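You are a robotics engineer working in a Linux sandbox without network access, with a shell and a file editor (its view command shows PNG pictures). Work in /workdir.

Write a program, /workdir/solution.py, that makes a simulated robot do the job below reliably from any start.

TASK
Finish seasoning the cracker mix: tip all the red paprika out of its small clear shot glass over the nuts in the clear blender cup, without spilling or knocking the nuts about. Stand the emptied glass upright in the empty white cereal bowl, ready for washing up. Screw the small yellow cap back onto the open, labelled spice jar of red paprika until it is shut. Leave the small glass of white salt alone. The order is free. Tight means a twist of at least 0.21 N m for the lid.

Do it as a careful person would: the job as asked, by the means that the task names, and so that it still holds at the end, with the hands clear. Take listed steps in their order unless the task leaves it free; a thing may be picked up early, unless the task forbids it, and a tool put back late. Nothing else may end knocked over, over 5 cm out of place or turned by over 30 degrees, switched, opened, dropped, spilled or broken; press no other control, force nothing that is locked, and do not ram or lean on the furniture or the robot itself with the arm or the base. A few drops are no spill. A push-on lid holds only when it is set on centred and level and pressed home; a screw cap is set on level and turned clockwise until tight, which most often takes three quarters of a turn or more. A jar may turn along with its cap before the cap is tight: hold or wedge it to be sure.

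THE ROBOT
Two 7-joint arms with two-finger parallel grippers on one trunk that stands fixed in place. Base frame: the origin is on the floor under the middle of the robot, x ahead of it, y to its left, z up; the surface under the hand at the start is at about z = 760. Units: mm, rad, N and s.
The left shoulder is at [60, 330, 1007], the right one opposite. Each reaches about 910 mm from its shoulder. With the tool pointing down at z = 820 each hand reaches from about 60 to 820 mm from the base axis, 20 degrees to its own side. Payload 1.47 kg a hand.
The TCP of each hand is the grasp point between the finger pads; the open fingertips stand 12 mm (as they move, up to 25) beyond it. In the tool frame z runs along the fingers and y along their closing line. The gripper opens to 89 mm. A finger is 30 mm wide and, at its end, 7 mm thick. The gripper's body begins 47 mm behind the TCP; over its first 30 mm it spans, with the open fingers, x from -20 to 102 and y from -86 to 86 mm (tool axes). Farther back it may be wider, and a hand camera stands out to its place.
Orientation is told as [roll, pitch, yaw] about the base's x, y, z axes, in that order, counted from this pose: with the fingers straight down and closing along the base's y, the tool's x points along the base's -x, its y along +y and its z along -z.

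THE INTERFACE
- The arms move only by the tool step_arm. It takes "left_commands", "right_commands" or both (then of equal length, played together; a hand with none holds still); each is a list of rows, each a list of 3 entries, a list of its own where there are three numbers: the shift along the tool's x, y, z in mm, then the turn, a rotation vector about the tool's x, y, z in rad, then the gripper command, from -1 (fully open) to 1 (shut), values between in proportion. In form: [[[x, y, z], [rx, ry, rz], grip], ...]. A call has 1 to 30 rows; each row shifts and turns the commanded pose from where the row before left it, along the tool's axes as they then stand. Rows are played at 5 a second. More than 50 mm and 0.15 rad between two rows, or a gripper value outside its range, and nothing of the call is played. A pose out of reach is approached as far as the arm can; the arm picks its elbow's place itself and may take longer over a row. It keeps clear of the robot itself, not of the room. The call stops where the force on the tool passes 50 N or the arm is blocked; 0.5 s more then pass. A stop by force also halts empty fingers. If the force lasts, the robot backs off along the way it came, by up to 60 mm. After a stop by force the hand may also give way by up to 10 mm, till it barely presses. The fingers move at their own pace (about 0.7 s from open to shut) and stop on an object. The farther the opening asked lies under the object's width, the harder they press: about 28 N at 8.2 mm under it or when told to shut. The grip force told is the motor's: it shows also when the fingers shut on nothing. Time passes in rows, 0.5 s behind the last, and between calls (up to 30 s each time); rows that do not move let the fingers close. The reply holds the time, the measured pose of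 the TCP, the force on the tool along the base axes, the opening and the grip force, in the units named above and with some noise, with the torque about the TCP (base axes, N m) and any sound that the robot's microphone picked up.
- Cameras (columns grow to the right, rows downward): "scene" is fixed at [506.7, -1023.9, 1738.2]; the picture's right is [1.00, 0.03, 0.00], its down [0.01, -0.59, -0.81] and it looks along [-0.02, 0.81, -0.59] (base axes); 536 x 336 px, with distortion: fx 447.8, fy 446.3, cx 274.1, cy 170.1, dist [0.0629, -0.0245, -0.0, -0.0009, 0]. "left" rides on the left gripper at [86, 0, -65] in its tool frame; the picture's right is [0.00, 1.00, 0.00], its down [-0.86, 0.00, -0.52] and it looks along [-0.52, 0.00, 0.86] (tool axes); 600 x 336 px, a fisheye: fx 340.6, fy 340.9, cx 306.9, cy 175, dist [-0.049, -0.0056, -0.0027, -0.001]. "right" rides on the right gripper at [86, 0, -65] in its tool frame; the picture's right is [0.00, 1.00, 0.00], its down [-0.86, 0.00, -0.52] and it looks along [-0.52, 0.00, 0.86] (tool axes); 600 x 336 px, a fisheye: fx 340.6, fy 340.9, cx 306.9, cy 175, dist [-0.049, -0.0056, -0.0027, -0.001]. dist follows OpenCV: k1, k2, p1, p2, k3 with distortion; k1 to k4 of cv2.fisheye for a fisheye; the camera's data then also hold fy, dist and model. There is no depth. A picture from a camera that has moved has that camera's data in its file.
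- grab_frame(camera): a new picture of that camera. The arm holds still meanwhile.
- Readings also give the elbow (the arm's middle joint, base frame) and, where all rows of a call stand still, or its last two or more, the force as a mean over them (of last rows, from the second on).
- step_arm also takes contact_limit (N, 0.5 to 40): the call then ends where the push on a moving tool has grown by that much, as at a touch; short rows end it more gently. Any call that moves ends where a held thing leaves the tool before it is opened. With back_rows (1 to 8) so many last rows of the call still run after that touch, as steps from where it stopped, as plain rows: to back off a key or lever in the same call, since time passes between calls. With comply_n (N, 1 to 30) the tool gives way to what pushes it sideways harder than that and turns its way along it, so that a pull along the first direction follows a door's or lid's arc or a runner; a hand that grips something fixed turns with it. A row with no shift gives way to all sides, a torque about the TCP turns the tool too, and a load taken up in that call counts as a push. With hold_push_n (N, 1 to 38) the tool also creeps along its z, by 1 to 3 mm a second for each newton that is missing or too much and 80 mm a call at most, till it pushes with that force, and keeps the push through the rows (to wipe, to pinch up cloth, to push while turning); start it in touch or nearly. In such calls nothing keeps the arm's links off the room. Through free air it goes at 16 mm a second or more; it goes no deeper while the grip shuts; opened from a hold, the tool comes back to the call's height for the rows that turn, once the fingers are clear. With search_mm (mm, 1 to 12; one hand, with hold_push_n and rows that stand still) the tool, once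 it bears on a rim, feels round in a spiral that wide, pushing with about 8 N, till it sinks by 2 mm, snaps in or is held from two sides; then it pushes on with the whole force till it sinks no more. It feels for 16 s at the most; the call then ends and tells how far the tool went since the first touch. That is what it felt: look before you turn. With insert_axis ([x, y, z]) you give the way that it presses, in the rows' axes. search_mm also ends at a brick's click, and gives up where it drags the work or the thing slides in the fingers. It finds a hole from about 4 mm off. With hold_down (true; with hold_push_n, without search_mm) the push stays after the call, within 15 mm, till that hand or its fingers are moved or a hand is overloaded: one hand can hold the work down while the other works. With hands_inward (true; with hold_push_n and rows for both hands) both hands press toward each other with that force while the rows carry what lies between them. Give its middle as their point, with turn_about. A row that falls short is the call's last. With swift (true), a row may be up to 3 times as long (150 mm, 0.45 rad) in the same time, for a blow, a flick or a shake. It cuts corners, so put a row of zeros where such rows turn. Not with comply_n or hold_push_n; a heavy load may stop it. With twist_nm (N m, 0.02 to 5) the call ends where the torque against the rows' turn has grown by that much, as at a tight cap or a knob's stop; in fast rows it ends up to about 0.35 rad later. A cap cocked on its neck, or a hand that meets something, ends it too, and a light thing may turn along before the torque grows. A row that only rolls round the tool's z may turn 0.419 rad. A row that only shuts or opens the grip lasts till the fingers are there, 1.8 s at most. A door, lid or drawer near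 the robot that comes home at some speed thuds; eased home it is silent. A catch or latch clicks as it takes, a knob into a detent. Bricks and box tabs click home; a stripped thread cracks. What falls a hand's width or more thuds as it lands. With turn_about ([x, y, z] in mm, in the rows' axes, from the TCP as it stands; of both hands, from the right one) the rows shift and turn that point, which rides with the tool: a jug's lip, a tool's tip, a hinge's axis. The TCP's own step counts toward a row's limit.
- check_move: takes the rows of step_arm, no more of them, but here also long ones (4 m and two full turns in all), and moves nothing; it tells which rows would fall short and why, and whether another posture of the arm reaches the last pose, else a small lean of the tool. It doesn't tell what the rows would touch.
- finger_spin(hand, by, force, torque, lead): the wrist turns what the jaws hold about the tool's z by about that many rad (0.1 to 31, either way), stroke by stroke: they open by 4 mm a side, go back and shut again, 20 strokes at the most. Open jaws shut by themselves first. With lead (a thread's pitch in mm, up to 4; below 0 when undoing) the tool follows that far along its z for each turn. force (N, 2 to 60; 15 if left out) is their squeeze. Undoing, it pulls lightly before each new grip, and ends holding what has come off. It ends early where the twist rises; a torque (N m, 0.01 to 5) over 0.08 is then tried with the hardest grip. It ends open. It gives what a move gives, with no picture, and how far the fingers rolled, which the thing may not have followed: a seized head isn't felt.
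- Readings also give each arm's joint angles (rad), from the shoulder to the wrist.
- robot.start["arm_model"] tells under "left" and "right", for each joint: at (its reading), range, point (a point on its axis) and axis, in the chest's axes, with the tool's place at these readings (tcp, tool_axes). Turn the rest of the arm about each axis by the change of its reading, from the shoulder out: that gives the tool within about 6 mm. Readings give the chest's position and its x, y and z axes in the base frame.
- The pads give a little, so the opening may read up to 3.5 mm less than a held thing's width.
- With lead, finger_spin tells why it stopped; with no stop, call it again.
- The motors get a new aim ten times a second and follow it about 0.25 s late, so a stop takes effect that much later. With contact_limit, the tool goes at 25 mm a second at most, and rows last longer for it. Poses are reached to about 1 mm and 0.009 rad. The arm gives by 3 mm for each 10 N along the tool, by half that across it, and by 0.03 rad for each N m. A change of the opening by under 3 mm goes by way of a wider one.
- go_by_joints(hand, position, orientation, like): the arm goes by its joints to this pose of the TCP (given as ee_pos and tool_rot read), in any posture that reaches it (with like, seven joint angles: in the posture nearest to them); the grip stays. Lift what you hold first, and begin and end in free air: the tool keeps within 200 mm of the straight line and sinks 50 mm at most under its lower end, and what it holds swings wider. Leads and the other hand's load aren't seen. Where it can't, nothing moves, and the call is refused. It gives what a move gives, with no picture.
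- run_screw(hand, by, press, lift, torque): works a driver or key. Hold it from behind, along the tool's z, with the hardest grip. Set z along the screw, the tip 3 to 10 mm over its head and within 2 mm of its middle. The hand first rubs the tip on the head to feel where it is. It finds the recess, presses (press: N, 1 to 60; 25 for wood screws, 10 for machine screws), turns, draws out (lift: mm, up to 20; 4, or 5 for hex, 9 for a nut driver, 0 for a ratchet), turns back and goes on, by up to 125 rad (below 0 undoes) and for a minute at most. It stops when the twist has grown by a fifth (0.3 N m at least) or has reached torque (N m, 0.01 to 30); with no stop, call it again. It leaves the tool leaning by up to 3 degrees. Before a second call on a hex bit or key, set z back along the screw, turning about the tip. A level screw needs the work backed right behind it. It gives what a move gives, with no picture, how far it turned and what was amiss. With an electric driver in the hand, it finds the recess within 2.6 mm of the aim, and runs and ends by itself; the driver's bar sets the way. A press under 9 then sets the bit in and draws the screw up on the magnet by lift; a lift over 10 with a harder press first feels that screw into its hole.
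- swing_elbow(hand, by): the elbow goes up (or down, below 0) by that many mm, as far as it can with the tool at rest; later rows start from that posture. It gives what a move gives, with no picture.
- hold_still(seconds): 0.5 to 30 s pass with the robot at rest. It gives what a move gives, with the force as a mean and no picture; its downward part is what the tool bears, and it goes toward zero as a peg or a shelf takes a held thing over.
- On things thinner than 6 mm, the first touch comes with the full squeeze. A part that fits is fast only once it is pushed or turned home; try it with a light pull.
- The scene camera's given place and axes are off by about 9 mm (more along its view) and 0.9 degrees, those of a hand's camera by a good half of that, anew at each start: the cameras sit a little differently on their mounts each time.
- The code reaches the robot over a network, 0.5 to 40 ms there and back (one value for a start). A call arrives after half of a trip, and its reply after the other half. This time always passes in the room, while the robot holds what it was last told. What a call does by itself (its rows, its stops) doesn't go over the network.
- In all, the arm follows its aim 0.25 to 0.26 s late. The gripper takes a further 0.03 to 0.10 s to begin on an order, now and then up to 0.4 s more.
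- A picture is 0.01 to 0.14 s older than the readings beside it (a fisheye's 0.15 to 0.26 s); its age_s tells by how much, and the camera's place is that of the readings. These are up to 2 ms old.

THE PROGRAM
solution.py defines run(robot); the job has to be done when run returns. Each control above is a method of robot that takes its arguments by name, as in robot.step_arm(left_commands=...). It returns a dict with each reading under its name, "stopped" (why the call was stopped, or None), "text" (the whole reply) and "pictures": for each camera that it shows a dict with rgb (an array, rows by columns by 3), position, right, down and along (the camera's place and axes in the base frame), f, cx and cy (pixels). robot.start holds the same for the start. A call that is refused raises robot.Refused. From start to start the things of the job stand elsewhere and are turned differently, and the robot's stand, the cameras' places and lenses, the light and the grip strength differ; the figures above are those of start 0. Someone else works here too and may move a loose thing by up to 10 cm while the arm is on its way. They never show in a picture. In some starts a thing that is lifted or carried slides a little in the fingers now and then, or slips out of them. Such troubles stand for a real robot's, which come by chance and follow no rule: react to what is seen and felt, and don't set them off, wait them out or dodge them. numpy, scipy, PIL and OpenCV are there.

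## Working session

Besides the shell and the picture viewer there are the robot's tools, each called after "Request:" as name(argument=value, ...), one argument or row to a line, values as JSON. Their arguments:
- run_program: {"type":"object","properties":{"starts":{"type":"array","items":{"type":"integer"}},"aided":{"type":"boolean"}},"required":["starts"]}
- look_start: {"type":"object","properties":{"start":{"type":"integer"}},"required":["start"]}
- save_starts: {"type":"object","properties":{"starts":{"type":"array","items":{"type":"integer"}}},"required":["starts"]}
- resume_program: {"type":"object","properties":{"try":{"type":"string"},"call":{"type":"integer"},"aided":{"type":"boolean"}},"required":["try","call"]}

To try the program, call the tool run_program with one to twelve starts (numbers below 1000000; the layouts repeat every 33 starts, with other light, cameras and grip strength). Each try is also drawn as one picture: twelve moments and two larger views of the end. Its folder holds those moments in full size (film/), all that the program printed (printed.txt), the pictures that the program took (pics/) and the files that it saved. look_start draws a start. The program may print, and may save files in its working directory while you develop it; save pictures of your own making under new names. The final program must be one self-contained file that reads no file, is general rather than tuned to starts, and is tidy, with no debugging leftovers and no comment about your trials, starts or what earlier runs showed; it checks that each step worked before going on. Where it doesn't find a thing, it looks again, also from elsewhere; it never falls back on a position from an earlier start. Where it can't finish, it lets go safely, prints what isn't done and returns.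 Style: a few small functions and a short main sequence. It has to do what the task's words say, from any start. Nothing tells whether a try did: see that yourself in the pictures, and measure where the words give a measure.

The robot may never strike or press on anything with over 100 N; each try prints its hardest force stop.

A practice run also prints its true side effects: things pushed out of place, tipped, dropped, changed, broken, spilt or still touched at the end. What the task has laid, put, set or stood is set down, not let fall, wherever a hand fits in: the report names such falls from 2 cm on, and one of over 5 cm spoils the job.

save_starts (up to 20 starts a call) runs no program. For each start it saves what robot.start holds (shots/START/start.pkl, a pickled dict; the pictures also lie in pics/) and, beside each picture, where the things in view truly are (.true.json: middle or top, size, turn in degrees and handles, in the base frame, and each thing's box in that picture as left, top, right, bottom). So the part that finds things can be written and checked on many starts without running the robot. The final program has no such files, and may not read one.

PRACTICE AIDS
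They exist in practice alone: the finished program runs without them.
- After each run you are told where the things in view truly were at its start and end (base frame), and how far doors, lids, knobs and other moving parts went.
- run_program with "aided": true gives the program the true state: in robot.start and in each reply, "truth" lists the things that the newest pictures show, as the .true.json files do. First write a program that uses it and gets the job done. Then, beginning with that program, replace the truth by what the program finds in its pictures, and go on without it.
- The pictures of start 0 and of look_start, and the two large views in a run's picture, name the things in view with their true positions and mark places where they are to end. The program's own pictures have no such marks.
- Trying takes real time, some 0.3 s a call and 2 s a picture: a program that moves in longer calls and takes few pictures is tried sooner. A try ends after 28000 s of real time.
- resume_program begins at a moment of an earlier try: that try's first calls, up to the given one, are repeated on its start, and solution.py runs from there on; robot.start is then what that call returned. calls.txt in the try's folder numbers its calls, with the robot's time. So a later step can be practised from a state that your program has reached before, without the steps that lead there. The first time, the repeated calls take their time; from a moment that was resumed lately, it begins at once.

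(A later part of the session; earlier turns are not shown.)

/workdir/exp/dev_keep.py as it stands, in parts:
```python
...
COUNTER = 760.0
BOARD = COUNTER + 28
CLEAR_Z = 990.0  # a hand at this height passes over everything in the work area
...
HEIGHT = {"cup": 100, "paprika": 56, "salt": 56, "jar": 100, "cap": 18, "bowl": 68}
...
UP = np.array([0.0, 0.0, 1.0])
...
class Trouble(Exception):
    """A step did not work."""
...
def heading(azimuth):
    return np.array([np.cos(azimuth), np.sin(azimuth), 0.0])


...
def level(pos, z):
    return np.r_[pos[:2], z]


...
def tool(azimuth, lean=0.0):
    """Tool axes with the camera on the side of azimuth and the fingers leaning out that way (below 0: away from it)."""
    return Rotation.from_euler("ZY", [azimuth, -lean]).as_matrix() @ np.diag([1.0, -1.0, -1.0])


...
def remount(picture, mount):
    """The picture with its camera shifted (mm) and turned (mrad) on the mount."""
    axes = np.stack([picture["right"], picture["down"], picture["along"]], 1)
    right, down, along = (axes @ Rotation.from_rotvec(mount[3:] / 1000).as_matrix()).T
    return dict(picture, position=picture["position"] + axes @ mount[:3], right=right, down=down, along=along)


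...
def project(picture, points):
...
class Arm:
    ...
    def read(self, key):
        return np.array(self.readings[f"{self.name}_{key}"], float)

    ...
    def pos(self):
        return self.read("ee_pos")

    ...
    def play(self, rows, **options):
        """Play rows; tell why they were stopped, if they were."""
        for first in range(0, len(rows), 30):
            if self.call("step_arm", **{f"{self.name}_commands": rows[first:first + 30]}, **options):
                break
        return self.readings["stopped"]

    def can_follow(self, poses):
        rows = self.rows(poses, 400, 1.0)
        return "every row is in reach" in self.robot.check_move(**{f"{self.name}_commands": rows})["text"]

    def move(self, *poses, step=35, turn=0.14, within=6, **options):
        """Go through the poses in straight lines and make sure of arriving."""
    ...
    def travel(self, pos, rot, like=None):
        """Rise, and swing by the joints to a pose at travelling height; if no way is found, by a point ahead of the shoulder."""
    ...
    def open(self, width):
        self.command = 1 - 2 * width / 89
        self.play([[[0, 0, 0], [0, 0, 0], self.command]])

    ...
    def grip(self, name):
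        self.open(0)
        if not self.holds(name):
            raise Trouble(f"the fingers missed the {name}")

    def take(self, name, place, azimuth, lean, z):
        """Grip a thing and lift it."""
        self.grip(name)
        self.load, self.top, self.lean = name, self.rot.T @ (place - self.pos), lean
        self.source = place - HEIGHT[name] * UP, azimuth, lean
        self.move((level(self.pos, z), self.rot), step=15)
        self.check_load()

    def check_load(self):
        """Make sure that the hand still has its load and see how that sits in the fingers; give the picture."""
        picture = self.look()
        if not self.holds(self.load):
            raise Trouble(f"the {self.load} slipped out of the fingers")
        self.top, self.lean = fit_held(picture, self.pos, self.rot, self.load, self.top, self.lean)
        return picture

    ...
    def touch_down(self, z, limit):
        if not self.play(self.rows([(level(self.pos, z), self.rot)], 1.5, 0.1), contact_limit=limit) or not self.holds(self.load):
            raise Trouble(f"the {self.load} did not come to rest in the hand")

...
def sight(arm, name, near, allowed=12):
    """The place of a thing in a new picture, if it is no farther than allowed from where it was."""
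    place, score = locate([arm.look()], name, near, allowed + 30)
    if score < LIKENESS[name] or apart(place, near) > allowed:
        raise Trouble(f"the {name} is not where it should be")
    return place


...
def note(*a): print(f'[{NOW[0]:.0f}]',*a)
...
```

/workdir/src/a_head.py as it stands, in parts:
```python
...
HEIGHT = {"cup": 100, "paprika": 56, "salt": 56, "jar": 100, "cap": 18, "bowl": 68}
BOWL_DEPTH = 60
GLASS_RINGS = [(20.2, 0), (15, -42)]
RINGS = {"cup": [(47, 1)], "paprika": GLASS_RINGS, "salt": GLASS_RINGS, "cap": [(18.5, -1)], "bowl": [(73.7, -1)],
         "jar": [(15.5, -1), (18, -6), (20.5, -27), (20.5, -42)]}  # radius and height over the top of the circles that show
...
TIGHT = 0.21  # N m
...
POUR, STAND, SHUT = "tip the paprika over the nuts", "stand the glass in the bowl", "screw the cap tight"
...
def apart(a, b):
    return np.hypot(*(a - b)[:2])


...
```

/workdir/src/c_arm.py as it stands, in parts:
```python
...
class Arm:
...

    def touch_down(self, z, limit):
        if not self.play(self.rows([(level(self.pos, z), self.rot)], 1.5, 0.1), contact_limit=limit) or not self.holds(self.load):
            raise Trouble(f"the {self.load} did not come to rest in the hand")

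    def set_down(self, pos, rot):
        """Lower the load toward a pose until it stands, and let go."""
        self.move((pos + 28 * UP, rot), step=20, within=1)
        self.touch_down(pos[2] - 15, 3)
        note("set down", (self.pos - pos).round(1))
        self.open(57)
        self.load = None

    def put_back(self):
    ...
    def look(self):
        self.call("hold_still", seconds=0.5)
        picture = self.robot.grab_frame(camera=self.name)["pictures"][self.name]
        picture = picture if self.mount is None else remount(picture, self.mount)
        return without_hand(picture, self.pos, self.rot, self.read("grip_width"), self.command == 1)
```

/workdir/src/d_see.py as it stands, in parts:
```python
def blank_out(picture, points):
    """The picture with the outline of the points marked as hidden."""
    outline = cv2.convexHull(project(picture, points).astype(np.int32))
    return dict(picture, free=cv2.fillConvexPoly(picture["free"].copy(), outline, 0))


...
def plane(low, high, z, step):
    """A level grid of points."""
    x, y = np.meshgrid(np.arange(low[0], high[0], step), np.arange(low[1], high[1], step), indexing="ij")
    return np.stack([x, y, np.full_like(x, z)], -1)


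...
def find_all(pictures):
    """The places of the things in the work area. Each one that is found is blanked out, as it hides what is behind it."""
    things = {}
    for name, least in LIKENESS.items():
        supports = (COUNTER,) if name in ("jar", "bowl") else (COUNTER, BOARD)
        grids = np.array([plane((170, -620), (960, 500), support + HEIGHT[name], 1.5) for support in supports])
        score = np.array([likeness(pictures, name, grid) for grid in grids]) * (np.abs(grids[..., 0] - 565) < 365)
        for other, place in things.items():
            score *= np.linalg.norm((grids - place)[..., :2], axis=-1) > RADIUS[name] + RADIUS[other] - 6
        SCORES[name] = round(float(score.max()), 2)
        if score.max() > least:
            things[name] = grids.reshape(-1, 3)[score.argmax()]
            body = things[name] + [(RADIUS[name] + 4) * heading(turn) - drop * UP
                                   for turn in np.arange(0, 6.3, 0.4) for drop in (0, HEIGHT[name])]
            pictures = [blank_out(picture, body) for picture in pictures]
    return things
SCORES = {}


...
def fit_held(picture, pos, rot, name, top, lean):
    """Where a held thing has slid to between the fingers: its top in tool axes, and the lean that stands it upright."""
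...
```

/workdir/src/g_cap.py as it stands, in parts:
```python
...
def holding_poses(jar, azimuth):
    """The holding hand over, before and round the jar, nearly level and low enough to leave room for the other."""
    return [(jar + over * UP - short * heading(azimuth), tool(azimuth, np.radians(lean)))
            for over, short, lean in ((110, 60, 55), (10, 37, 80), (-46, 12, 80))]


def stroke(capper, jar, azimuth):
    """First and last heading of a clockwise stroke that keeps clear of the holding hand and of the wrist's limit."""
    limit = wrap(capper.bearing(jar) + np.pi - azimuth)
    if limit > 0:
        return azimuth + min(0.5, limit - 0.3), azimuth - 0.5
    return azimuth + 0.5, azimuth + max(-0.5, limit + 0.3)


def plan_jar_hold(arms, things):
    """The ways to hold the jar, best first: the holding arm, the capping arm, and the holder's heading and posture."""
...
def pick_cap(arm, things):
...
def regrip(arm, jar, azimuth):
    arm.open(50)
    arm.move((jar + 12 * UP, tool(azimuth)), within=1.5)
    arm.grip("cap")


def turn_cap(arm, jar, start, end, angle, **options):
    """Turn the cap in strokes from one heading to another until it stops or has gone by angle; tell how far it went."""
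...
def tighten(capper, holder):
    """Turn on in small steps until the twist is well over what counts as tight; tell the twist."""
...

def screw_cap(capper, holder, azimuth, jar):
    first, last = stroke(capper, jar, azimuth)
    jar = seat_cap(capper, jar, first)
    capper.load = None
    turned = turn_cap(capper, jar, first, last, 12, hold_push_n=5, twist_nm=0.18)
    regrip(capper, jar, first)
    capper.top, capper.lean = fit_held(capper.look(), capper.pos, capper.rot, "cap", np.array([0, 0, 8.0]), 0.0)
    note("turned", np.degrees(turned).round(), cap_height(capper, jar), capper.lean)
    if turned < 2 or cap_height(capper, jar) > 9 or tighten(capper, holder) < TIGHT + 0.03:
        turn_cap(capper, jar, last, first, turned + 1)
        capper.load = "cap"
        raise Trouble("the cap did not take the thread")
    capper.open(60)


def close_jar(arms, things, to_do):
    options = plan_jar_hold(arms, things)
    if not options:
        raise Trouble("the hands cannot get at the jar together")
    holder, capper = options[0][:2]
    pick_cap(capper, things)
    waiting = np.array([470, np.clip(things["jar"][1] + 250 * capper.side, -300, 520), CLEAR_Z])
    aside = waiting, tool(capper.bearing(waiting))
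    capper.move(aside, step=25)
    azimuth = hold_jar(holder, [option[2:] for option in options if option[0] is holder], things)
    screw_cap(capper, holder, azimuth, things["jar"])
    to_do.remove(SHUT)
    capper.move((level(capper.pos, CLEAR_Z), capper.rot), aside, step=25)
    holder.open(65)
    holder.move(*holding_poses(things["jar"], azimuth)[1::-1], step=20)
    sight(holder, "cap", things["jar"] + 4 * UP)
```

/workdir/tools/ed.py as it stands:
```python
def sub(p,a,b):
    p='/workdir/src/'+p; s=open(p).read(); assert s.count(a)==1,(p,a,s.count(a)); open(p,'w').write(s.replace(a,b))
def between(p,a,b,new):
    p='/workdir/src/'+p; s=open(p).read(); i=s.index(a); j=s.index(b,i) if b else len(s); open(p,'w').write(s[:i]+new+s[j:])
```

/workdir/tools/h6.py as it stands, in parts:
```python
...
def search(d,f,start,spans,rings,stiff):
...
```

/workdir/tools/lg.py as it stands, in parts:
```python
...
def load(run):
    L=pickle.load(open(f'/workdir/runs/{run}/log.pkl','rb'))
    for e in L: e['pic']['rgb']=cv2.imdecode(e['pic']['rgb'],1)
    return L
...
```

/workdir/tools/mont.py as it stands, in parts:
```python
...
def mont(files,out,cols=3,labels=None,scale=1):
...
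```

```bash
cd /workdir && ls runs | tail -12; ls runs/026_start154 runs/026_start154/pics | head -80; tail -40 runs/026_start154/full.txt; cat tools/ed.py tools/fin.py tools/mk.sh tools/rep.py
```

```text
023_start211
024_start206
024_start210
025_start136
026_start115
026_start136
026_start154
026_start165
026_start171
026_start197
026_start206
026_start210
runs/026_start154:
calls.txt
film
film.png
full.txt
log.pkl
pics
printed.txt
solution.py

runs/026_start154/pics:
000_left.json
000_left.png
000_right.json
000_right.png
000_scene.json
000_scene.png
005_left.json
005_left.png
008_left.json
008_left.png
012_left.json
012_left.png
015_left.json
015_left.png
019_left.json
019_left.png
024_left.json
024_left.png
029_right.json
029_right.png
032_right.json
032_right.png
036_right.json
036_right.png
039_right.json
039_right.png
043_right.json
043_right.png
048_right.json
048_right.png
056_right.json
056_right.png
059_right.json
059_right.png
067_right.json
067_right.png
070_right.json
070_right.png
072_right.json
072_right.png
079_right.json
079_right.png
090_right.json
090_right.png
095_right.json
095_right.png
099_right.json
099_right.png
101_right.json
101_right.png
110_right.json
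110_right.png
116_left.json
116_left.png
119_left.json
119_left.png
125_left.json
125_left.png
133_left.json
133_left.png
136_left.json
136_left.png
139_left.json
139_left.png
143_left.json
143_left.png
146_left.json
146_left.png
150_left.json
[126]    . tool 0 w 40.2 f 21.4 true [-13.75  -0.19  19.43] tilt 54
[131]    . tool 0 w 40.2 f 20.9 true [-13.88  -0.39  19.77] tilt 54
[132] #18 held paprika centre [-12.33   0.    19.33] lean 54 true [-13.79  -0.33  19.67] tilt 54 tool 0
[132] red 0.0843
[135]    . tool 33 w 40.2 f 21.2 true [-13.61   0.3   19.54] tilt 21
[136] #19 locate bowl ['sight', 'stand_in_bowl'] score 0.64 shift 0.0 err [1. 1.]
[137]    . tool 47 w 40.2 f 21.5 true [-13.75  -0.83  18.67] tilt 7
[138] #20 locate bowl ['sight', 'stand_in_bowl'] score 0.55 shift 0.0 err [1. 1.]
[140] #21 held paprika centre [-13.52   0.    19.95] lean 53 true [-13.68  -0.29  19.63] tilt 7 tool 47
[141]    . tool 48 w 40.2 f 21.2 true [-13.5   -0.38  19.21] tilt 6
[142]    . tool 48 w 40.2 f 21.0 true [-13.86  -0.38  19.79] tilt 6
[146]    . tool 48 w 40.2 f 21.4 true [-14.05  -0.78  19.42] tilt 6
[146] set down [0.7 0.2 1.1]
[147]    . tool 48 w 57.1 f 0.2 true [-16.86  -0.68  17.76] tilt 0
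[151] #22 locate salt ['stand_in_bowl', 'season'] score 0.53 shift 1.5 err [1.5 1. ]
[159] #23 locate cap ['sight', 'pick_cap'] score 0.56 shift 0.5 err [ 1. -1.]
[162] #24 locate cap ['sight', 'pick_cap'] score 0.56 shift 0.5 err [ 0.5 -1. ]
[168]    . tool 1 w 38.8 f 21.2 true [-0.01 -0.09 15.1 ] tilt 1
[169] #25 held cap centre [ 0.02  0.   15.79] lean 0 true [-0.1  -0.22 15.3 ] tilt 1 tool 1
[172]    . tool 0 w 0.0 f 17.5 true [-107.32  180.54  168.57] tilt 90
Trouble: the left arm was stopped: stopped in row 9 (left hand): the held thing left the tool; the commanded pose is now the measured one
[172] at ['close_jar:821', 'move:412'] ["left joints allow a turn about the tool's z of: [3.84, -2.269]", 'heard: thud', 'stopped in row 9 (left hand): the held thing left the tool; the commanded pose is now the measured one']
[172] [(array([469.6, 190.5, 949.9]), array(0.), array([ 0.44, -0.1 , -0.11,  2.2 , -0.02,  1.04,  0.76])), (array([ 320.1, -539.2, 1079.8]), array(57.1), array([-0.69, -0.49,  0.01,  2.18,  0.  ,  1.45, -0.01]))] {'paprika': ([398.0, -123.0, 796.0], 0), 'cup': ([698.0, 101.0, 838.0], 0), 'bowl': ([397.0, -123.0, 794], 0), 'jar': ([321.0, 356.0, 810.0], 0), 'salt': ([619.0, 176.0, 816.0], 0), 'cap': ([445.0, -17.0, 780.0], 90)}
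[173]    . tool 0 w 60.4 f 0.1 
[229] missing {'cap': 0.18, 'paprika': 0.17}
[229] found {'bowl': (0.7, [1.0, 1.0, 0.0]), 'cup': (0.42, [4.5, -4.0, 0.0]), 'salt': (0.42, [1.0, -1.0, 0.0]), 'jar': (0.24, [0.5, -1.0, 0.0])}
Trouble: not found: cap
[229] at [] []
[229] [(array([ 320.4,  539.5, 1080.1]), array(60.2), array([-0.69, -0.48,  0.01,  2.17,  0.01,  1.46, -0.01])), (array([ 319.7, -540.4, 1079.2]), array(56.9), array([-0.69, -0.49,  0.  ,  2.18,  0.  ,  1.45, -0.01]))] {'paprika': ([398.0, -123.0, 796.0], 0), 'cup': ([698.0, 101.0, 838.0], 0), 'bowl': ([397.0, -123.0, 794], 0), 'jar': ([321.0, 356.0, 810.0], 0), 'salt': ([619.0, 176.0, 816.0], 0), 'cap': ([425.0, -51.0, 780.0], 90)}
[292] missing {'cap': 0.17, 'paprika': 0.17}
[292] found {'bowl': (0.72, [1.0, 1.0, 0.0]), 'cup': (0.36, [1.5, -4.0, 0.0]), 'salt': (0.42, [1.0, 0.5, 0.0]), 'jar': (0.21, [0.5, -1.0, 0.0])}
Trouble: not found: cap
[292] at [] []
[292] [(array([ 320. ,  540.2, 1079.9]), array(60.1), array([-0.69, -0.49,  0.01,  2.18,  0.  ,  1.45, -0.  ])), (array([ 320.1, -539.6, 1079.7]), array(57.), array([-0.69, -0.49,  0.01,  2.18,  0.01,  1.45, -0.  ]))] {'paprika': ([398.0, -123.0, 796.0], 0), 'cup': ([698.0, 101.0, 838.0], 0), 'bowl': ([397.0, -123.0, 794], 0), 'jar': ([321.0, 356.0, 810.0], 0), 'salt': ([619.0, 176.0, 816.0], 0), 'cap': ([425.0, -51.0, 780.0], 90)}
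[354] missing {'cap': 0.21, 'paprika': 0.18}
[354] found {'bowl': (0.7, [-0.5, 1.0, 0.0]), 'cup': (0.35, [4.5, -4.0, 0.0]), 'salt': (0.44, [1.0, -1.0, 0.0]), 'jar': (0.24, [0.5, -1.0, 0.0])}
Trouble: not found: cap
[354] at [] []
[354] [(array([ 319.6,  540.1, 1080.4]), array(59.9), array([-0.69, -0.49,  0.01,  2.18,  0.01,  1.45, -0.01])), (array([ 320. , -540.1, 1080.1]), array(56.9), array([-0.69, -0.48,  0.01,  2.18,  0.01,  1.45, -0.01]))] {'paprika': ([398.0, -123.0, 796.0], 0), 'cup': ([698.0, 101.0, 838.0], 0), 'bowl': ([397.0, -123.0, 794], 0), 'jar': ([321.0, 356.0, 810.0], 0), 'salt': ([619.0, 176.0, 816.0], 0), 'cap': ([425.0, -51.0, 780.0], 90)}
Not done: screw the cap tight
def sub(p,a,b):
    p='/workdir/src/'+p; s=open(p).read(); assert s.count(a)==1,(p,a,s.count(a)); open(p,'w').write(s.replace(a,b))
def between(p,a,b,new):
    p='/workdir/src/'+p; s=open(p).read(); i=s.index(a); j=s.index(b,i) if b else len(s); open(p,'w').write(s[:i]+new+s[j:])
import re
parts=['a_head','b_cam','d_see','c_arm','e_survey','f_glass','g_cap','h_main']
out=[]
for p in parts:
    lines=[l for l in open(f'/workdir/src/{p}.py').read().split('\n') if not re.match(r'\s*(note\(|SCORES|dev_trouble)',l)]
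    out.append('\n'.join(lines).strip('\n'))
open('/workdir/solution.py','w').write('\n\n\n'.join(out)+'\n')
#!/bin/bash
cd /workdir; cat src/a_head.py src/b_cam.py src/d_see.py src/c_arm.py src/e_survey.py src/f_glass.py src/g_cap.py src/h_main.py src/dev_log.py "$@" > solution.py
"""one line per run: grips, slides, checks"""
import sys,glob,re
for d in sorted(glob.glob('/workdir/runs/'+sys.argv[1]+'*')):
    try: L=open(d+'/full.txt').read().split('\n')
    except OSError: continue
    g=lambda k:[l.split(k,1)[1].strip() for l in L if k in l]
    def tr(n): return ' '.join('(%.0f,%.0f)'%tuple(float(x) for x in re.search(r'true \[(.*?)\]',l).group(1).split()[::2]) for l in g('held '+n) if 'true' in l)
    sc=re.findall(r"'(\w+)': \(([\d.]+)",' '.join(g('] found')[:1]))
    print(d.split('/')[-1],'jar',dict(sc).get('jar'),'cup',dict(sc).get('cup'),'|',*g('] grip'),'|',tr('paprika'),'|',*g('pour az'),'red',*g('] red'),'|',tr('cap'),'srch' if g('] search') else '','|',*[x.split()[0] for x in g('turned')],*[x.split(']')[0].split()[-1] for x in g('tighten')],L[-2][:30])
```

```bash
cd /workdir && ls -d runs/*start154 runs/*start165; grep -l "left the tool\|slipped out" runs/*/printed.txt; echo; ls runs | wc -l; for d in runs/*start154 runs/*start165; do echo $d; grep -h "Trouble\|Done\|Not done" $d/printed.txt | cut -c1-150; done; tail -30 runs/026_start165/printed.txt | cut -c1-220; sed -n '112,135p' runs/026_start154/calls.txt | cut -c1-200
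```

```text
runs/020_start154
runs/022_start165
runs/026_start154
runs/026_start165
runs/020_start136/printed.txt
runs/022_start197/printed.txt
runs/026_start154/printed.txt
runs/026_start165/printed.txt

84
runs/020_start154
Done
runs/026_start154
Trouble: the left arm was stopped: stopped in row 9 (left hand): the held thing left the tool; the commanded pose is now the measured one
Trouble: not found: cap
Trouble: not found: cap
Trouble: not found: cap
Not done: screw the cap tight
runs/022_start165
Done
runs/026_start165
Trouble: the left arm was stopped: stopped in row 14 (left hand): the held thing left the tool; the commanded pose is now the measured one
Trouble: the cap does not go over the neck
Trouble: the cap does not go over the neck
Trouble: the cap slipped out of the fingers
Not done: screw the cap tight
Trouble: the left arm was stopped: stopped in row 14 (left hand): the held thing left the tool; the commanded pose is now the measured one
[171] at ['close_jar:821', 'move:412'] ["left joints allow a turn about the tool's z of: [3.142, -2.967]", 'heard: thud', 'stopped in row 14 (left hand): the held thing left the tool; the commanded pose is now the measur
[223] missing {'paprika': 0.17}
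[296] search [ 1.1 -1.4 25.5] 17.95298838037354 None
Trouble: the cap does not go over the neck
[296] at ['close_jar:823', 'screw_cap:800', 'seat_cap:760'] ["left joints allow a turn about the tool's z of: [5.061, -2.618]", 'the left tool went since the first touch: [-0.7, -0.7, -0.1]']
[369] missing {'paprika': 0.16}
[437] search [-0.05 -0.35 26.3 ] 16.780502449442338 None
Trouble: the cap does not go over the neck
[437] at ['close_jar:823', 'screw_cap:800', 'seat_cap:760'] ["left joints allow a turn about the tool's z of: [5.061, -2.618]", 'the left tool went since the first touch: [-0.9, -0.3, 0.0]']
[502] missing {'paprika': 0.16}
Trouble: the cap slipped out of the fingers
[551] at ['close_jar:823', 'screw_cap:800', 'seat_cap:751', 'check_load:476'] []
Not done: screw the cap tight
112 184.8 s hold_still
113 184.8 s grab_frame
114 186.6 s go_by_joints
115 187.6 s hold_still
116 187.6 s grab_frame
117 189.1 s go_by_joints
118 190.1 s hold_still
119 190.1 s grab_frame
120 193.0 s go_by_joints
121 194.0 s hold_still
122 194.0 s grab_frame
123 195.9 s step_arm
124 198.3 s go_by_joints
125 199.3 s hold_still
126 199.3 s grab_frame
127 202.0 s go_by_joints
128 205.6 s go_by_joints
129 206.6 s hold_still
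130 206.6 s grab_frame
131 209.4 s go_by_joints
132 210.4 s hold_still
133 210.4 s grab_frame
134 212.4 s go_by_joints
135 213.4 s hold_still
```

```bash
cd /workdir && cat tools/lg.py tools/mont.py; grep -n "#[0-9]* \(locate\|held\) cap" runs/026_start165/full.txt | cut -c1-200; ls tools; sed -n 1,40p tools/h9.py
```

```text
import pickle,cv2,numpy as np,sys
def load(run):
    L=pickle.load(open(f'/workdir/runs/{run}/log.pkl','rb'))
    for e in L: e['pic']['rgb']=cv2.imdecode(e['pic']['rgb'],1)
    return L
if __name__=='__main__':
    sys.path.insert(0,'/workdir/tools'); from mont import mont
    L=load(sys.argv[1]); a=int(sys.argv[2]) if len(sys.argv)>2 else 0; b=int(sys.argv[3]) if len(sys.argv)>3 else 99
    for i,e in list(enumerate(L))[a:b]: print(i,e['time'],e['hand'],e['tag'][:2],e['pos'],{k:v['centre'] for k,v in e['truth'].items() if k in('bowl','paprika','cap')})
    mont([e['pic']['rgb'][...,::-1] for e in L[a:b]],'/workdir/view/a.png',3,[f"{i} {e['tag'][0]} {e['tag'][1]}" for i,e in list(enumerate(L))[a:b]])
import sys,cv2,numpy as np
def mont(files,out,cols=3,labels=None,scale=1):
    ims=[cv2.imread(f) if isinstance(f,str) else f for f in files]
    H=max(i.shape[0] for i in ims);W=max(i.shape[1] for i in ims)
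    rows=(len(ims)+cols-1)//cols
    M=np.zeros((rows*H,cols*W,3),np.uint8)
    for k,i in enumerate(ims):
        y,x=k//cols*H,k%cols*W
        M[y:y+i.shape[0],x:x+i.shape[1]]=i
        if labels: cv2.putText(M,str(labels[k]),(x+4,y+16),0,0.55,(0,255,255),2)
    if scale!=1: M=cv2.resize(M,None,fx=scale,fy=scale,interpolation=cv2.INTER_CUBIC)
    cv2.imwrite(out,M)
if __name__=='__main__':
    out=sys.argv[1]; cols=int(sys.argv[2]); mont(sys.argv[3:],out,cols,[f.split('/')[-1] for f in sys.argv[3:]])
32:[156] #23 locate cap ['sight', 'pick_cap'] score 0.56 shift 0.7 err [ 0.5 -0.5]
33:[160] #24 locate cap ['sight', 'pick_cap'] score 0.55 shift 0.0 err [ 0.5 -0.5]
35:[168] #25 held cap centre [ 0.46  0.   17.06] lean -1 true [ 0.12  0.41 16.6 ] tilt 0 tool 0
43:[240] #38 locate cap ['sight', 'pick_cap'] score 0.63 shift 1.4 err [1.  0.5]
44:[243] #39 locate cap ['sight', 'pick_cap'] score 0.61 shift 1.4 err [ 0.  -0.5]
46:[252] #40 held cap centre [-0.73  0.   15.06] lean 2 true [ 0.01  0.15 16.5 ] tilt 180 tool 0
56:[274] #44 held cap centre [-1.14  0.   16.54] lean -1 true [-0.29  0.17 16.7 ] tilt 180 tool 0
74:[384] #57 locate cap ['sight', 'pick_cap'] score 0.62 shift 1.1 err [1.  0.5]
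75:[387] #58 locate cap ['sight', 'pick_cap'] score 0.61 shift 1.4 err [ 0.  -0.5]
77:[396] #59 held cap centre [ 0.02  0.   16.33] lean -1 true [ 0.8   0.26 17.2 ] tilt 180 tool 0
86:[416] #63 held cap centre [-1.23  0.   18.52] lean -0 true [ 0.84  0.15 17.5 ] tilt 180 tool 0
102:[516] #76 locate cap ['sight', 'pick_cap'] score 0.62 shift 1.5 err [1.  0.5]
105:[520] #77 locate cap ['sight', 'pick_cap'] score 0.62 shift 1.4 err [ 0.  -0.5]
109:[528] #78 held cap centre [-2.72  0.   18.7 ] lean 0 true [-0.58  0.3  16.8 ] tilt 179 tool 0
base.py
cam.py
ed.py
fin.py
h1.py
h10.py
h2.py
h3.py
h4.py
h5.py
h6.py
h7.py
h8.py
h9.py
held.py
inhand.py
kin.py
lg.py
mk.sh
mock.py
mont.py
plan0.py
plans.py
pourplan.py
pourplan2.py
pourplan3.py
pourplan4.py
raw.py
rep.py
summ.py
t1.py
t2.py
t3.py
t4.py
t5.py
t6.py
t7.py
t8.py
t9.py
v1.py
v10.py
v11.py
v12.py
v13.py
v14.py
v15.py
v2.py
v3.py
v4.py
v5.py
v6.py
v7.py
v8.py
v9.py
vis.py
import sys,glob,numpy as np; sys.path[:0]=['/workdir','/workdir/tools']
import solution as S, lg
np.set_printoptions(suppress=True,precision=1,linewidth=200)
from multiprocessing import Pool
def one(d):
    run=d.split('/')[-1]; o=[]
    try: L=lg.load(run)
    except Exception: return []
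    for i,e in enumerate(L):
        t=e['truth'].get('cap')
        if e['loaded'] and t and t['time']==e['time'] and e['tag'][0] in('check_load','screw_cap') and np.linalg.norm(np.array(t['centre'])-e['pos'])<40 and e['mount'] is not None:
            p=S.remount(e['pic'],e['mount']); c=e['rot'].T@(np.array(t['centre'])-e['pos'])
            top,l=(np.array([0,0,8.]),0.) if e['tag'][0]=='screw_cap' else (e['top'],e['lean'])
            top,l=S._fit(p,e['pos'],e['rot'],'cap',top,l)
            o.append((run,i,e['tag'][0]=='screw_cap',*(top-9*S.glass_axes(l)[0]-c)[[0,2]],np.degrees(l),t['tilt'],c[2]))
    return o
R=sum(Pool(2).map(one,sorted(glob.glob('/workdir/runs/01[6-9]*')+glob.glob('/workdir/runs/02*'))),[])
for k in (0,1):
    A=np.array([r[3:] for r in R if r[2]==k]); print(len(A),A.mean(0),A.std(0))
for r in R:
    if abs(r[3])>2 or abs(r[4])>3 or abs(r[5])>3 or r[7]>21: print(r[:3],np.array(r[3:]))
```

```bash
cd /workdir && cat > /tmp/v.py <<'E'
import sys; sys.path[:0]=['/workdir','/workdir/tools']
import lg, numpy as np, cv2, solution as S
from mont import mont
def crop(e,c,h=40):
    p=S.remount(e['pic'],e['mount']); u,v=S.project(p,np.array(c,float)).astype(int)
    im=cv2.copyMakeBorder(e['pic']['rgb'],200,200,200,200,0)
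    u=np.clip(u,-100,700);v=np.clip(v,-100,430)
    return cv2.resize(im[v+200-h:v+200+h,u+200-h:u+200+h,::-1],(240,240),interpolation=cv2.INTER_CUBIC)
L=lg.load('026_start165'); ims=[];lab=[]
for i,h in ((23,40),(24,60),(25,80),(38,40),(39,60),(40,80)):
    ims.append(crop(L[i],L[i]['truth']['cap']['centre'],h)); lab.append(i)
L=lg.load('026_start154')
for i in range(26,38): ims.append(crop(L[i],[425,-51,780],30)); lab.append(i)
mont(ims,'/workdir/view/a.png',6,lab)
E
python3 /tmp/v.py; python3 - <<'E'
import json,glob,numpy as np
for s in range(33):
    f=glob.glob(f'/workdir/shots/{s}/pics/*scene.true.json')
    if not f: continue
    t=json.load(open(f[0])); t=t if isinstance(t,list) else t.get('things',t)
    print(s,{x['name'][:9]:[round(v) for v in x.get('centre',x.get('top'))] for x in t if x['name'] in('lid','spice jar')})
E
```

```text
0 {'spice jar': [333, 167, 810], 'lid': [520, 20, 769]}
1 {'spice jar': [495, 187, 810]}
2 {'spice jar': [315, 142, 810]}
3 {'spice jar': [300, 71, 810]}
4 {'spice jar': [487, 257, 810]}
5 {'spice jar': [300, 328, 810]}
6 {'spice jar': [409, 233, 810], 'lid': [470, -30, 769]}
7 {'spice jar': [421, 73, 810]}
8 {'spice jar': [466, 330, 810]}
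9 {'spice jar': [306, -19, 810], 'lid': [470, 20, 769]}
10 {'spice jar': [361, -20, 810]}
11 {'spice jar': [257, 224, 810]}
12 {'spice jar': [452, 139, 810]}
13 {'spice jar': [362, 190, 810], 'lid': [420, -30, 769]}
14 {'spice jar': [286, -2, 810]}
15 {'spice jar': [414, 186, 810]}
16 {'spice jar': [459, 268, 810]}
17 {'spice jar': [415, 250, 810]}
18 {'spice jar': [325, 258, 810]}
19 {'spice jar': [311, 39, 810], 'lid': [470, -30, 769]}
20 {'spice jar': [281, 117, 810]}
21 {'spice jar': [396, 114, 810]}
22 {'spice jar': [321, 356, 810]}
23 {'spice jar': [379, 285, 810]}
24 {'spice jar': [410, 52, 810], 'lid': [470, -30, 769]}
25 {'spice jar': [238, 59, 810], 'lid': [420, 20, 769]}
26 {'spice jar': [334, 43, 810], 'lid': [520, 20, 769]}
27 {'spice jar': [382, 221, 810], 'lid': [470, 20, 769]}
28 {'spice jar': [430, 126, 810]}
29 {'spice jar': [342, 6, 810]}
30 {'spice jar': [342, -54, 810], 'lid': [470, 20, 769]}
31 {'spice jar': [399, 318, 810], 'lid': [470, -30, 769]}
32 {'spice jar': [371, 81, 810], 'lid': [470, -30, 769]}
```

View /workdir/view/a.png

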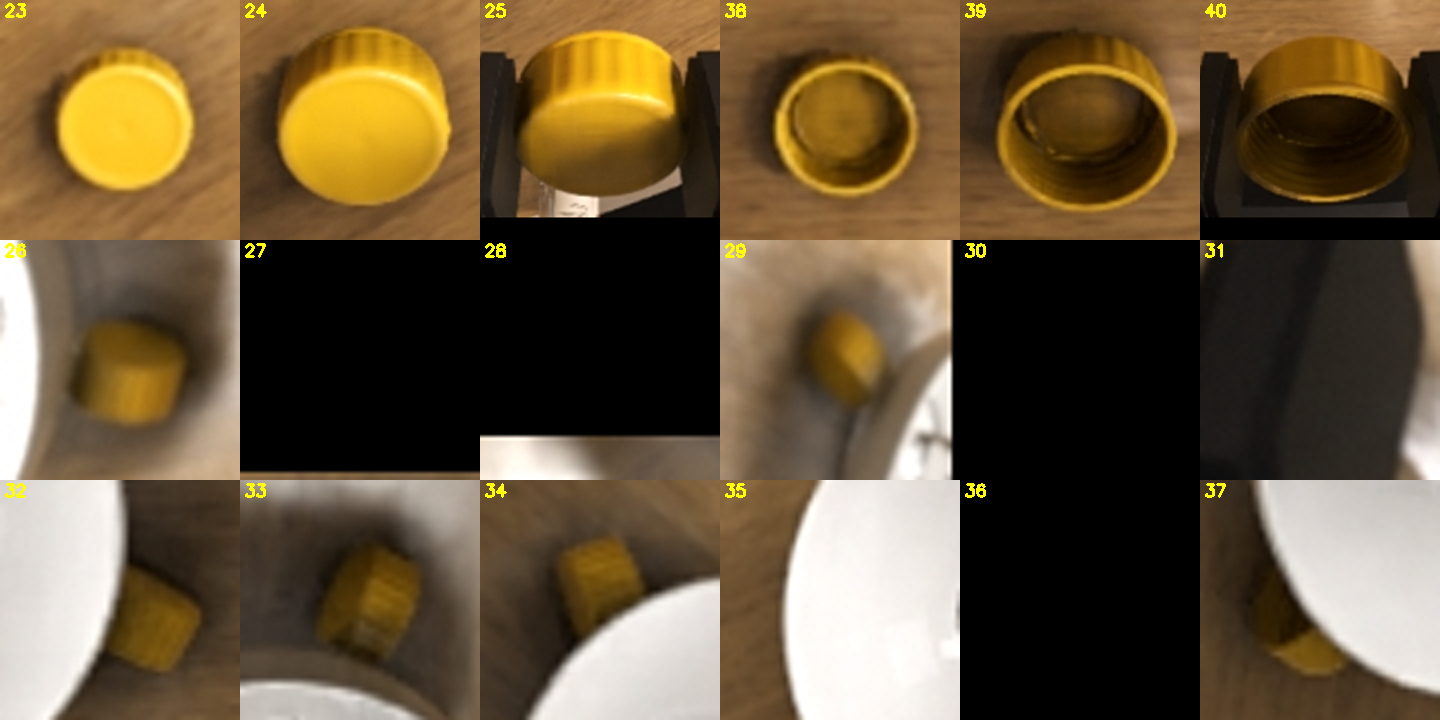

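```bash
cd /workdir && python3 - <<'E'
import glob,re,numpy as np
hs=[]
for d in sorted(glob.glob('runs/*')):
    try: L=open(d+'/full.txt').read().split('\n')
    except OSError: continue
    t=[l for l in L if '] touch' in l]
    if t:
        m=re.search(r'touch \[(.*?)\] ([\d.]+)',t[0])
        if m: hs.append(float(m.group(2)))
    # cap in hand
    on=False; seq=[]
    for l in L:
        if 'locate cap' in l and 'pick_cap' in l: on=True
        if '] touch' in l: on=False
        m=re.match(r'\[(\d+)\]    \. tool.*true \[(.*?)\] tilt (\d+)',l)
        if on and m: seq.append((int(m.group(1)),*np.array(m.group(2).split(),float).round(0)[[0,2]].astype(int).tolist(),int(m.group(3))))
    if seq and (np.ptp(np.array(seq)[:,1:3],axis=0).max()>3 or abs(seq[0][2]-16)>3): print(d[5:],seq[:9])
print(np.sort(np.round(hs,1)))
E
```

```text
026_start115 [(172, 0, 12, 0), (179, -1, 6, 0), (197, -1, 6, 1), (198, -1, 6, 0), (200, -1, 6, 0), (202, -1, 6, 0), (203, -1, 6, 1), (207, -1, 6, 0)]
026_start136 [(168, -1, 13, 0), (174, -1, 8, 0), (190, -1, 8, 0), (190, -1, 8, 0), (192, -1, 9, 0), (195, -1, 3, 0), (196, -2, 3, 0), (196, -1, 3, 0), (200, -1, 3, 0)]
026_start154 [(168, 0, 15, 1), (172, -107, 169, 90)]
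026_start165 [(167, 0, 17, 0), (171, -21, 203, 180), (172, -21, 204, 180), (250, 0, 17, 180), (254, 0, 16, 180), (270, 0, 16, 180), (271, 0, 17, 180), (273, 0, 17, 180), (275, -1, 17, 180)]
026_start206 [(173, -1, 17, 0), (180, -1, 16, 0), (196, -1, 13, 0), (198, -2, 14, 0), (201, -1, 13, 0), (202, -1, 13, 0), (203, -1, 13, 0), (205, -1, 13, 0)]
[ 5.1  5.5  5.6  5.6  5.7  5.7  5.8  5.8  6.   6.3  6.5  7.   7.2  7.3
  7.7 12.1 14.8 15.8 16.9 16.9 17.1 17.2 17.3 17.5 17.8 18.  18.1 18.2
 18.6 18.6 18.9 19.  19. ]
```

```bash
cd /workdir && cp -r src exp/src_v2 && python3 - <<'E'
import sys; sys.path.insert(0,'tools')
from ed import *
between('g_cap.py','def pick_cap(arm','def regrip(','''def pick_cap(arm, things):
    """Grip the cap from above and lift it just over the other things; tell the hand's heading."""
    bearing, over = arm.bearing(things["cap"]), 7 * UP

    def room(azimuth):
        pose = things["cap"] + over, tool(azimuth)
        return min(arm.room([pose], 62, things, COUNTER, ignore=["cap"]), 30) - 3 * abs(azimuth - bearing)

    azimuth = max(bearing + np.radians(np.arange(-120, 121, 10)), key=room)
    rot = tool(azimuth)
    arm.open(62)
    arm.travel(level(things["cap"], CLEAR_Z), rot)
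    things["cap"] = sight(arm, "cap", things["cap"])
    arm.move((things["cap"] + 60 * UP, rot), within=1.5)
    things["cap"] = sight(arm, "cap", things["cap"], allowed=5)
    arm.move((things["cap"] + over, rot), step=15, within=1, contact_limit=8)
    arm.take("cap", things["cap"], azimuth, 0.0, BOARD + HEIGHT["cup"] + 40)
    return azimuth


def cap_height(arm, jar):
    """How far the held cap's top is over the jar's mouth."""
    return (arm.pos + arm.rot @ arm.top - jar)[2]


def seat_cap(arm, things):
    """Set the cap level onto the neck, feeling round for it if it lands on the rim, and let go."""
    turn = arm.bearing(things["jar"]) - arm.bearing(things["cap"])
    azimuth = pick_cap(arm, things) + turn
    for allowed in (110, 5):
        arm.move((level(things["jar"] - 45 * heading(azimuth), arm.pos[2]), tool(azimuth)), step=25, within=1.5)
        jar = things["jar"] = sight(arm, "jar", things["jar"], allowed)
    arm.move((jar + 55 * UP, tool(azimuth)), step=25)
    arm.check_load()
    rot = tool(azimuth, arm.lean if abs(arm.lean) > 0.09 else 0)
    arm.move((jar + 27 * UP - rot @ arm.top, rot), step=15, within=0.7)
    arm.touch_down(arm.pos[2] - 30, 3)
    note("touch", arm.pos - jar, cap_height(arm, jar))
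    if cap_height(arm, jar) > 13:
        arm.play([[[0, 0, 0], [0, 0, 0], 1]] * 5, hold_push_n=8, search_mm=4)
        note("search", arm.pos - jar, cap_height(arm, jar), arm.readings["stopped"])
    if cap_height(arm, jar) > 13:
        raise Trouble("the cap does not go over the neck")
    arm.release()
    arm.move((level(jar, CLEAR_Z), tool(azimuth)), step=25)
    things["cap"] = sight(arm, "cap", jar + CAP_ON_JAR * UP, allowed=6)


def hold_jar(arm, holds, things):
    """Close the hand round the jar in the first of the holds that the arm gets to; tell its heading."""
    arm.open(65)
    for azimuth, posture in holds:
        poses = holding_poses(things["jar"], azimuth)
        with contextlib.suppress(Trouble):
            arm.travel(*poses[0], like=posture)
            if arm.can_follow(poses[1:]):
                break
        note("  no hold at", np.degrees(azimuth).round())
    else:
        raise Trouble("the holding hand cannot get at the jar")
    note("holder", arm.name, np.degrees(azimuth).round(), posture.round(1))
    things["jar"] = sight_capped(arm, things["jar"])
    arm.move(holding_poses(things["jar"], azimuth)[1], step=25, within=1.5)
    sight(arm, "jar", things["jar"], allowed=6)
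    arm.move(holding_poses(things["jar"], azimuth)[2], step=15, within=1, contact_limit=8)
    arm.grip("jar")
    return azimuth


''')
E
grep -n "locate jar" runs/026_start1{15,36,71,97}/full.txt | cut -c1-160; grep -h "turned\|locate cap \['sight', 'close" runs/026*/full.txt | cut -c1-160
```

```text
runs/026_start115/full.txt:37:[184] #26 locate jar ['sight', 'hold_jar'] score 0.34 shift 0.5 err [ 0.5 -0.5]
runs/026_start115/full.txt:38:[187] #27 locate jar ['sight', 'hold_jar'] score 0.25 shift 1.5 err [ 0.5 -2. ]
runs/026_start115/full.txt:41:[199] #28 locate jar ['sight', 'seat_cap'] score 0.30 shift 0.7 err [ 1. -1.]
runs/026_start136/full.txt:38:[179] #26 locate jar ['sight', 'hold_jar'] score 0.33 shift 2.1 err [-1.  -0.5]
runs/026_start136/full.txt:39:[182] #27 locate jar ['sight', 'hold_jar'] score 0.27 shift 1.0 err [-2.  -0.5]
runs/026_start136/full.txt:42:[191] #28 locate jar ['sight', 'seat_cap'] score 0.24 shift 2.5 err [1.5 0. ]
runs/026_start171/full.txt:38:[184] #26 locate jar ['sight', 'hold_jar'] score 0.31 shift 0.7 err [ 0.  -1.5]
runs/026_start171/full.txt:39:[189] #27 locate jar ['sight', 'hold_jar'] score 0.27 shift 1.6 err [ 1.5 -2. ]
runs/026_start171/full.txt:42:[199] #28 locate jar ['sight', 'seat_cap'] score 0.29 shift 0.7 err [ 0.5 -1. ]
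runs/026_start197/full.txt:41:[191] #26 locate jar ['sight', 'hold_jar'] score 0.32 shift 1.5 err [ 0.  -0.5]
runs/026_start197/full.txt:42:[194] #27 locate jar ['sight', 'hold_jar'] score 0.29 shift 1.5 err [-1.5 -0.5]
runs/026_start197/full.txt:45:[205] #28 locate jar ['sight', 'seat_cap'] score 0.28 shift 0.5 err [0.5 0.5]
[247] turned 253.0 3.6334416664409446 -0.03333333333333338
[267] #31 locate cap ['sight', 'close_jar'] score 0.47 shift 0.7 err [ 1. -1.]
[258] turned 252.0 3.1663996192319246 -0.03333333333333338
[279] #31 locate cap ['sight', 'close_jar'] score 0.51 shift 0.5 err [-1.5 -0.5]
[254] turned 253.0 3.333402666574216 -0.03333333333333338
[275] #31 locate cap ['sight', 'close_jar'] score 0.45 shift 0.0 err [ 1.  -1.5]
[256] turned 254.0 4.369230940932653 -0.03333333333333338
[278] #31 locate cap ['sight', 'close_jar'] score 0.51 shift 1.8 err [-1. -1.]
[254] turned 254.0 4.500698666179574 -0.03333333333333338
[276] #31 locate cap ['sight', 'close_jar'] score 0.46 shift 0.7 err [ 1.  -0.5]
[248] turned 254.0 4.0 -0.01666666666666672
[268] #31 locate cap ['sight', 'close_jar'] score 0.49 shift 1.1 err [ 1.5 -1.5]
```

```bash
cd /workdir && python3 - <<'E'
import sys; sys.path.insert(0,'tools')
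from ed import *
sub('a_head.py','BOWL_DEPTH = 60\n','BOWL_DEPTH = 60\nCAP_RISE = 5  # of the cap\'s top over the mouth, once it is on the jar\n')
sub('g_cap.py','''    things["cap"] = sight(arm, "cap", jar + CAP_ON_JAR * UP, allowed=6)
''','''    things["cap"] = sight_capped(arm, jar, allowed=6) + CAP_RISE * UP
''')
sub('g_cap.py','''def seat_cap(arm, things):''','''def sight_capped(arm, jar, allowed=12):
    """The place of the jar, seen by the cap on it."""
    return sight(arm, "cap", jar + CAP_RISE * UP, allowed) - CAP_RISE * UP


def seat_cap(arm, things):''')
sub('g_cap.py','''    sight(arm, "jar", things["jar"], allowed=6)
''','''    sight_capped(arm, things["jar"], allowed=6)
''')
between('g_cap.py','def screw_cap(',None,'''def screw_cap(capper, holder, azimuth, jar):
    """Turn the cap on the held jar until it is tight; if it binds too early or too high, turn it back."""
    first, last = stroke(capper, jar, azimuth)
    capper.move((level(jar, CLEAR_Z), tool(first)), step=25, within=1.5)
    jar = (jar + sight_capped(capper, jar, allowed=6)) / 2
    capper.move((jar + 40 * UP, tool(first)), step=25)
    turned = turn_cap(capper, jar, first, last, 12, hold_push_n=5, twist_nm=0.18)
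    regrip(capper, jar, first)
    capper.top, capper.lean = fit_held(capper.look(), capper.pos, capper.rot, "cap", np.array([0, 0, 8.0]), 0.0)
    note("turned", np.degrees(turned).round(), cap_height(capper, jar), capper.lean)
    if cap_height(capper, jar) > 9 or tighten(capper, holder) < TIGHT + 0.03:
        turn_cap(capper, jar, last, first, turned + 1)
        raise Trouble("the cap did not take the thread")
    capper.open(60)


def close_jar(arms, things, to_do):
    options = plan_jar_hold(arms, things)
    if not options:
        raise Trouble("the hands cannot get at the jar together")
    holder, capper = options[0][:2]
    if apart(things["cap"], things["jar"]) > 10:
        seat_cap(capper, things)
    waiting = np.array([470, np.clip(things["jar"][1] + 250 * capper.side, -300, 520), CLEAR_Z])
    aside = waiting, tool(capper.bearing(waiting))
    capper.move(aside)
    azimuth = hold_jar(holder, [option[2:] for option in options if option[0] is holder], things)
    screw_cap(capper, holder, azimuth, things["jar"])
    to_do.remove(SHUT)
    capper.move((level(capper.pos, CLEAR_Z), capper.rot), aside, step=25)
    holder.open(65)
    holder.move(*holding_poses(things["jar"], azimuth)[1::-1], step=20)
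    sight_capped(holder, things["jar"])
''')
sub('c_arm.py','''        note("set down", (self.pos - pos).round(1))
        self.open(57)
        self.load = None
''','''        note("set down", (self.pos - pos).round(1))
        self.release()
''')
sub('c_arm.py','''    def touch_down(self''','''    def release(self):
        self.open(57)
        self.load = None

    def touch_down(self''')
sub('d_see.py','''        supports = (COUNTER,) if name in ("jar", "bowl") else (COUNTER, BOARD)
        grids = np.array([plane((170, -620), (960, 500), support + HEIGHT[name], 1.5) for support in supports])
''','''        tops = [COUNTER + HEIGHT[name]] + [BOARD + HEIGHT[name]] * (name not in ("jar", "bowl")) + [capped] * (name == "cap")
        grids = np.array([plane((170, -620), (960, 500), z, 1.5) for z in tops])
''')
sub('d_see.py','''    things = {}
    for name, least''','''    things, capped = {}, COUNTER + HEIGHT["jar"] + CAP_RISE
    for name, least''')
sub('d_see.py','''            pictures = [blank_out(picture, body) for picture in pictures]
''','''            pictures = [blank_out(picture, body) for picture in pictures]
    if "cap" in things and things["cap"][2] == capped:
        things["jar"] = things["cap"] - CAP_RISE * UP
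''')
E
cat tools/mock.py | head -70
```

```text
"""dry run with a kinematic stand-in, to catch python errors"""
import sys,os; sys.path[:0]=['/workdir','/workdir/tools']
import solution as S, numpy as np, pickle
from scipy.spatial.transform import Rotation as Ro
from plans import layout
s=int(sys.argv[1]); _,TH=layout(s); start=pickle.load(open(f'/workdir/shots/{s}/start.pkl','rb')); os.chdir('/tmp')
class R:
    class Refused(Exception): pass
    def __init__(m):
        m.start=start; m.r={k:v for k,v in start.items() if k!='pictures'}; m.r.update(stopped=None,text='')
    def pose(m,h): return np.array(m.r[h+'_ee_pos'],float),Ro.from_euler('xyz',m.r[h+'_tool_rot']).as_matrix()@S.FINGERS_DOWN
    def set(m,h,p,R): m.r[h+'_ee_pos']=list(p); m.r[h+'_tool_rot']=list(Ro.from_matrix(R@S.FINGERS_DOWN).as_euler('xyz'))
    def step_arm(m,**k):
        m.r['stopped']=None; m.r['time_s']+=1
        for h in('left','right'):
            rows=k.get(h+'_commands',[]); assert len(rows)<=30
            for i,(d,w,g) in enumerate(rows):
                assert np.linalg.norm(d)<=50 and np.linalg.norm(w)<=.15 and -1<=g<=1
                p,R=m.pose(h); m.set(h,p+R@d,R@Ro.from_rotvec(w).as_matrix()); m.r[h+'_grip_width']=max(40,(1-g)*44.5)
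                if k.get('contact_limit',9)<5 and i>13: m.r['stopped']='touch'; break
                if abs(w[2]-.04)<1e-9: m.r[h+'_torque']=[0,0,m.r[h+'_torque'][2]+.2]
        return dict(m.r)
    def go_by_joints(m,hand,position,orientation,like=None): m.r[hand+'_ee_pos']=position; m.r[hand+'_tool_rot']=orientation; m.r['stopped']=None; return dict(m.r)
    def hold_still(m,seconds): m.r['stopped']=None; return dict(m.r)
    def check_move(m,**k): return dict(text='every row is in reach')
    def grab_frame(m,camera):
        p,R=m.pose(camera); q=dict(start['pictures'][camera],position=p+R@[86,0,-65],right=R[:,1],down=R@[-.857,0,-.515],along=R@[-.515,0,.857]); return dict(m.r,pictures={camera:q})
pre='_' if hasattr(S,'_locate') else ''
def wrap(name,f):
    o=getattr(S,pre+name if hasattr(S,pre+name) else name)
    def g(*a,**k):
        if name not in done: done.add(name); o(*a,**k)
        return f(*a,**k)
    setattr(S,pre+name if hasattr(S,pre+name) else name,g)
done={'calibrate','find_all'}
wrap('calibrate',lambda p:np.zeros(6)); wrap('find_all',lambda *p:dict(TH)); wrap('locate',lambda p,n,near,r:(near,1.)); RED=[0,1]; wrap('red_share' if pre else 'redness_inside',lambda *a:RED.pop())
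wrap('fit' if pre else 'fit_held',lambda p,a,b,n,t,l:(t,l))
if pre: S.SCORES.update({n:1 for n in TH})
S.run(R())
```

```bash
cd /workdir && python3 - <<'E'
import sys; sys.path.insert(0,'tools')
from ed import *
sub('g_cap.py','''    if cap_height(capper, jar) > 9 or''','''    if turned < 2 or cap_height(capper, jar) > 9 or''')
sub('g_cap.py','turned + 1)','turned + 2)')
E
bash tools/mk.sh; python3 tools/mock.py 8 | tail -3; python3 tools/mock.py 25 | tail -3
```

```text
Done
Done
```

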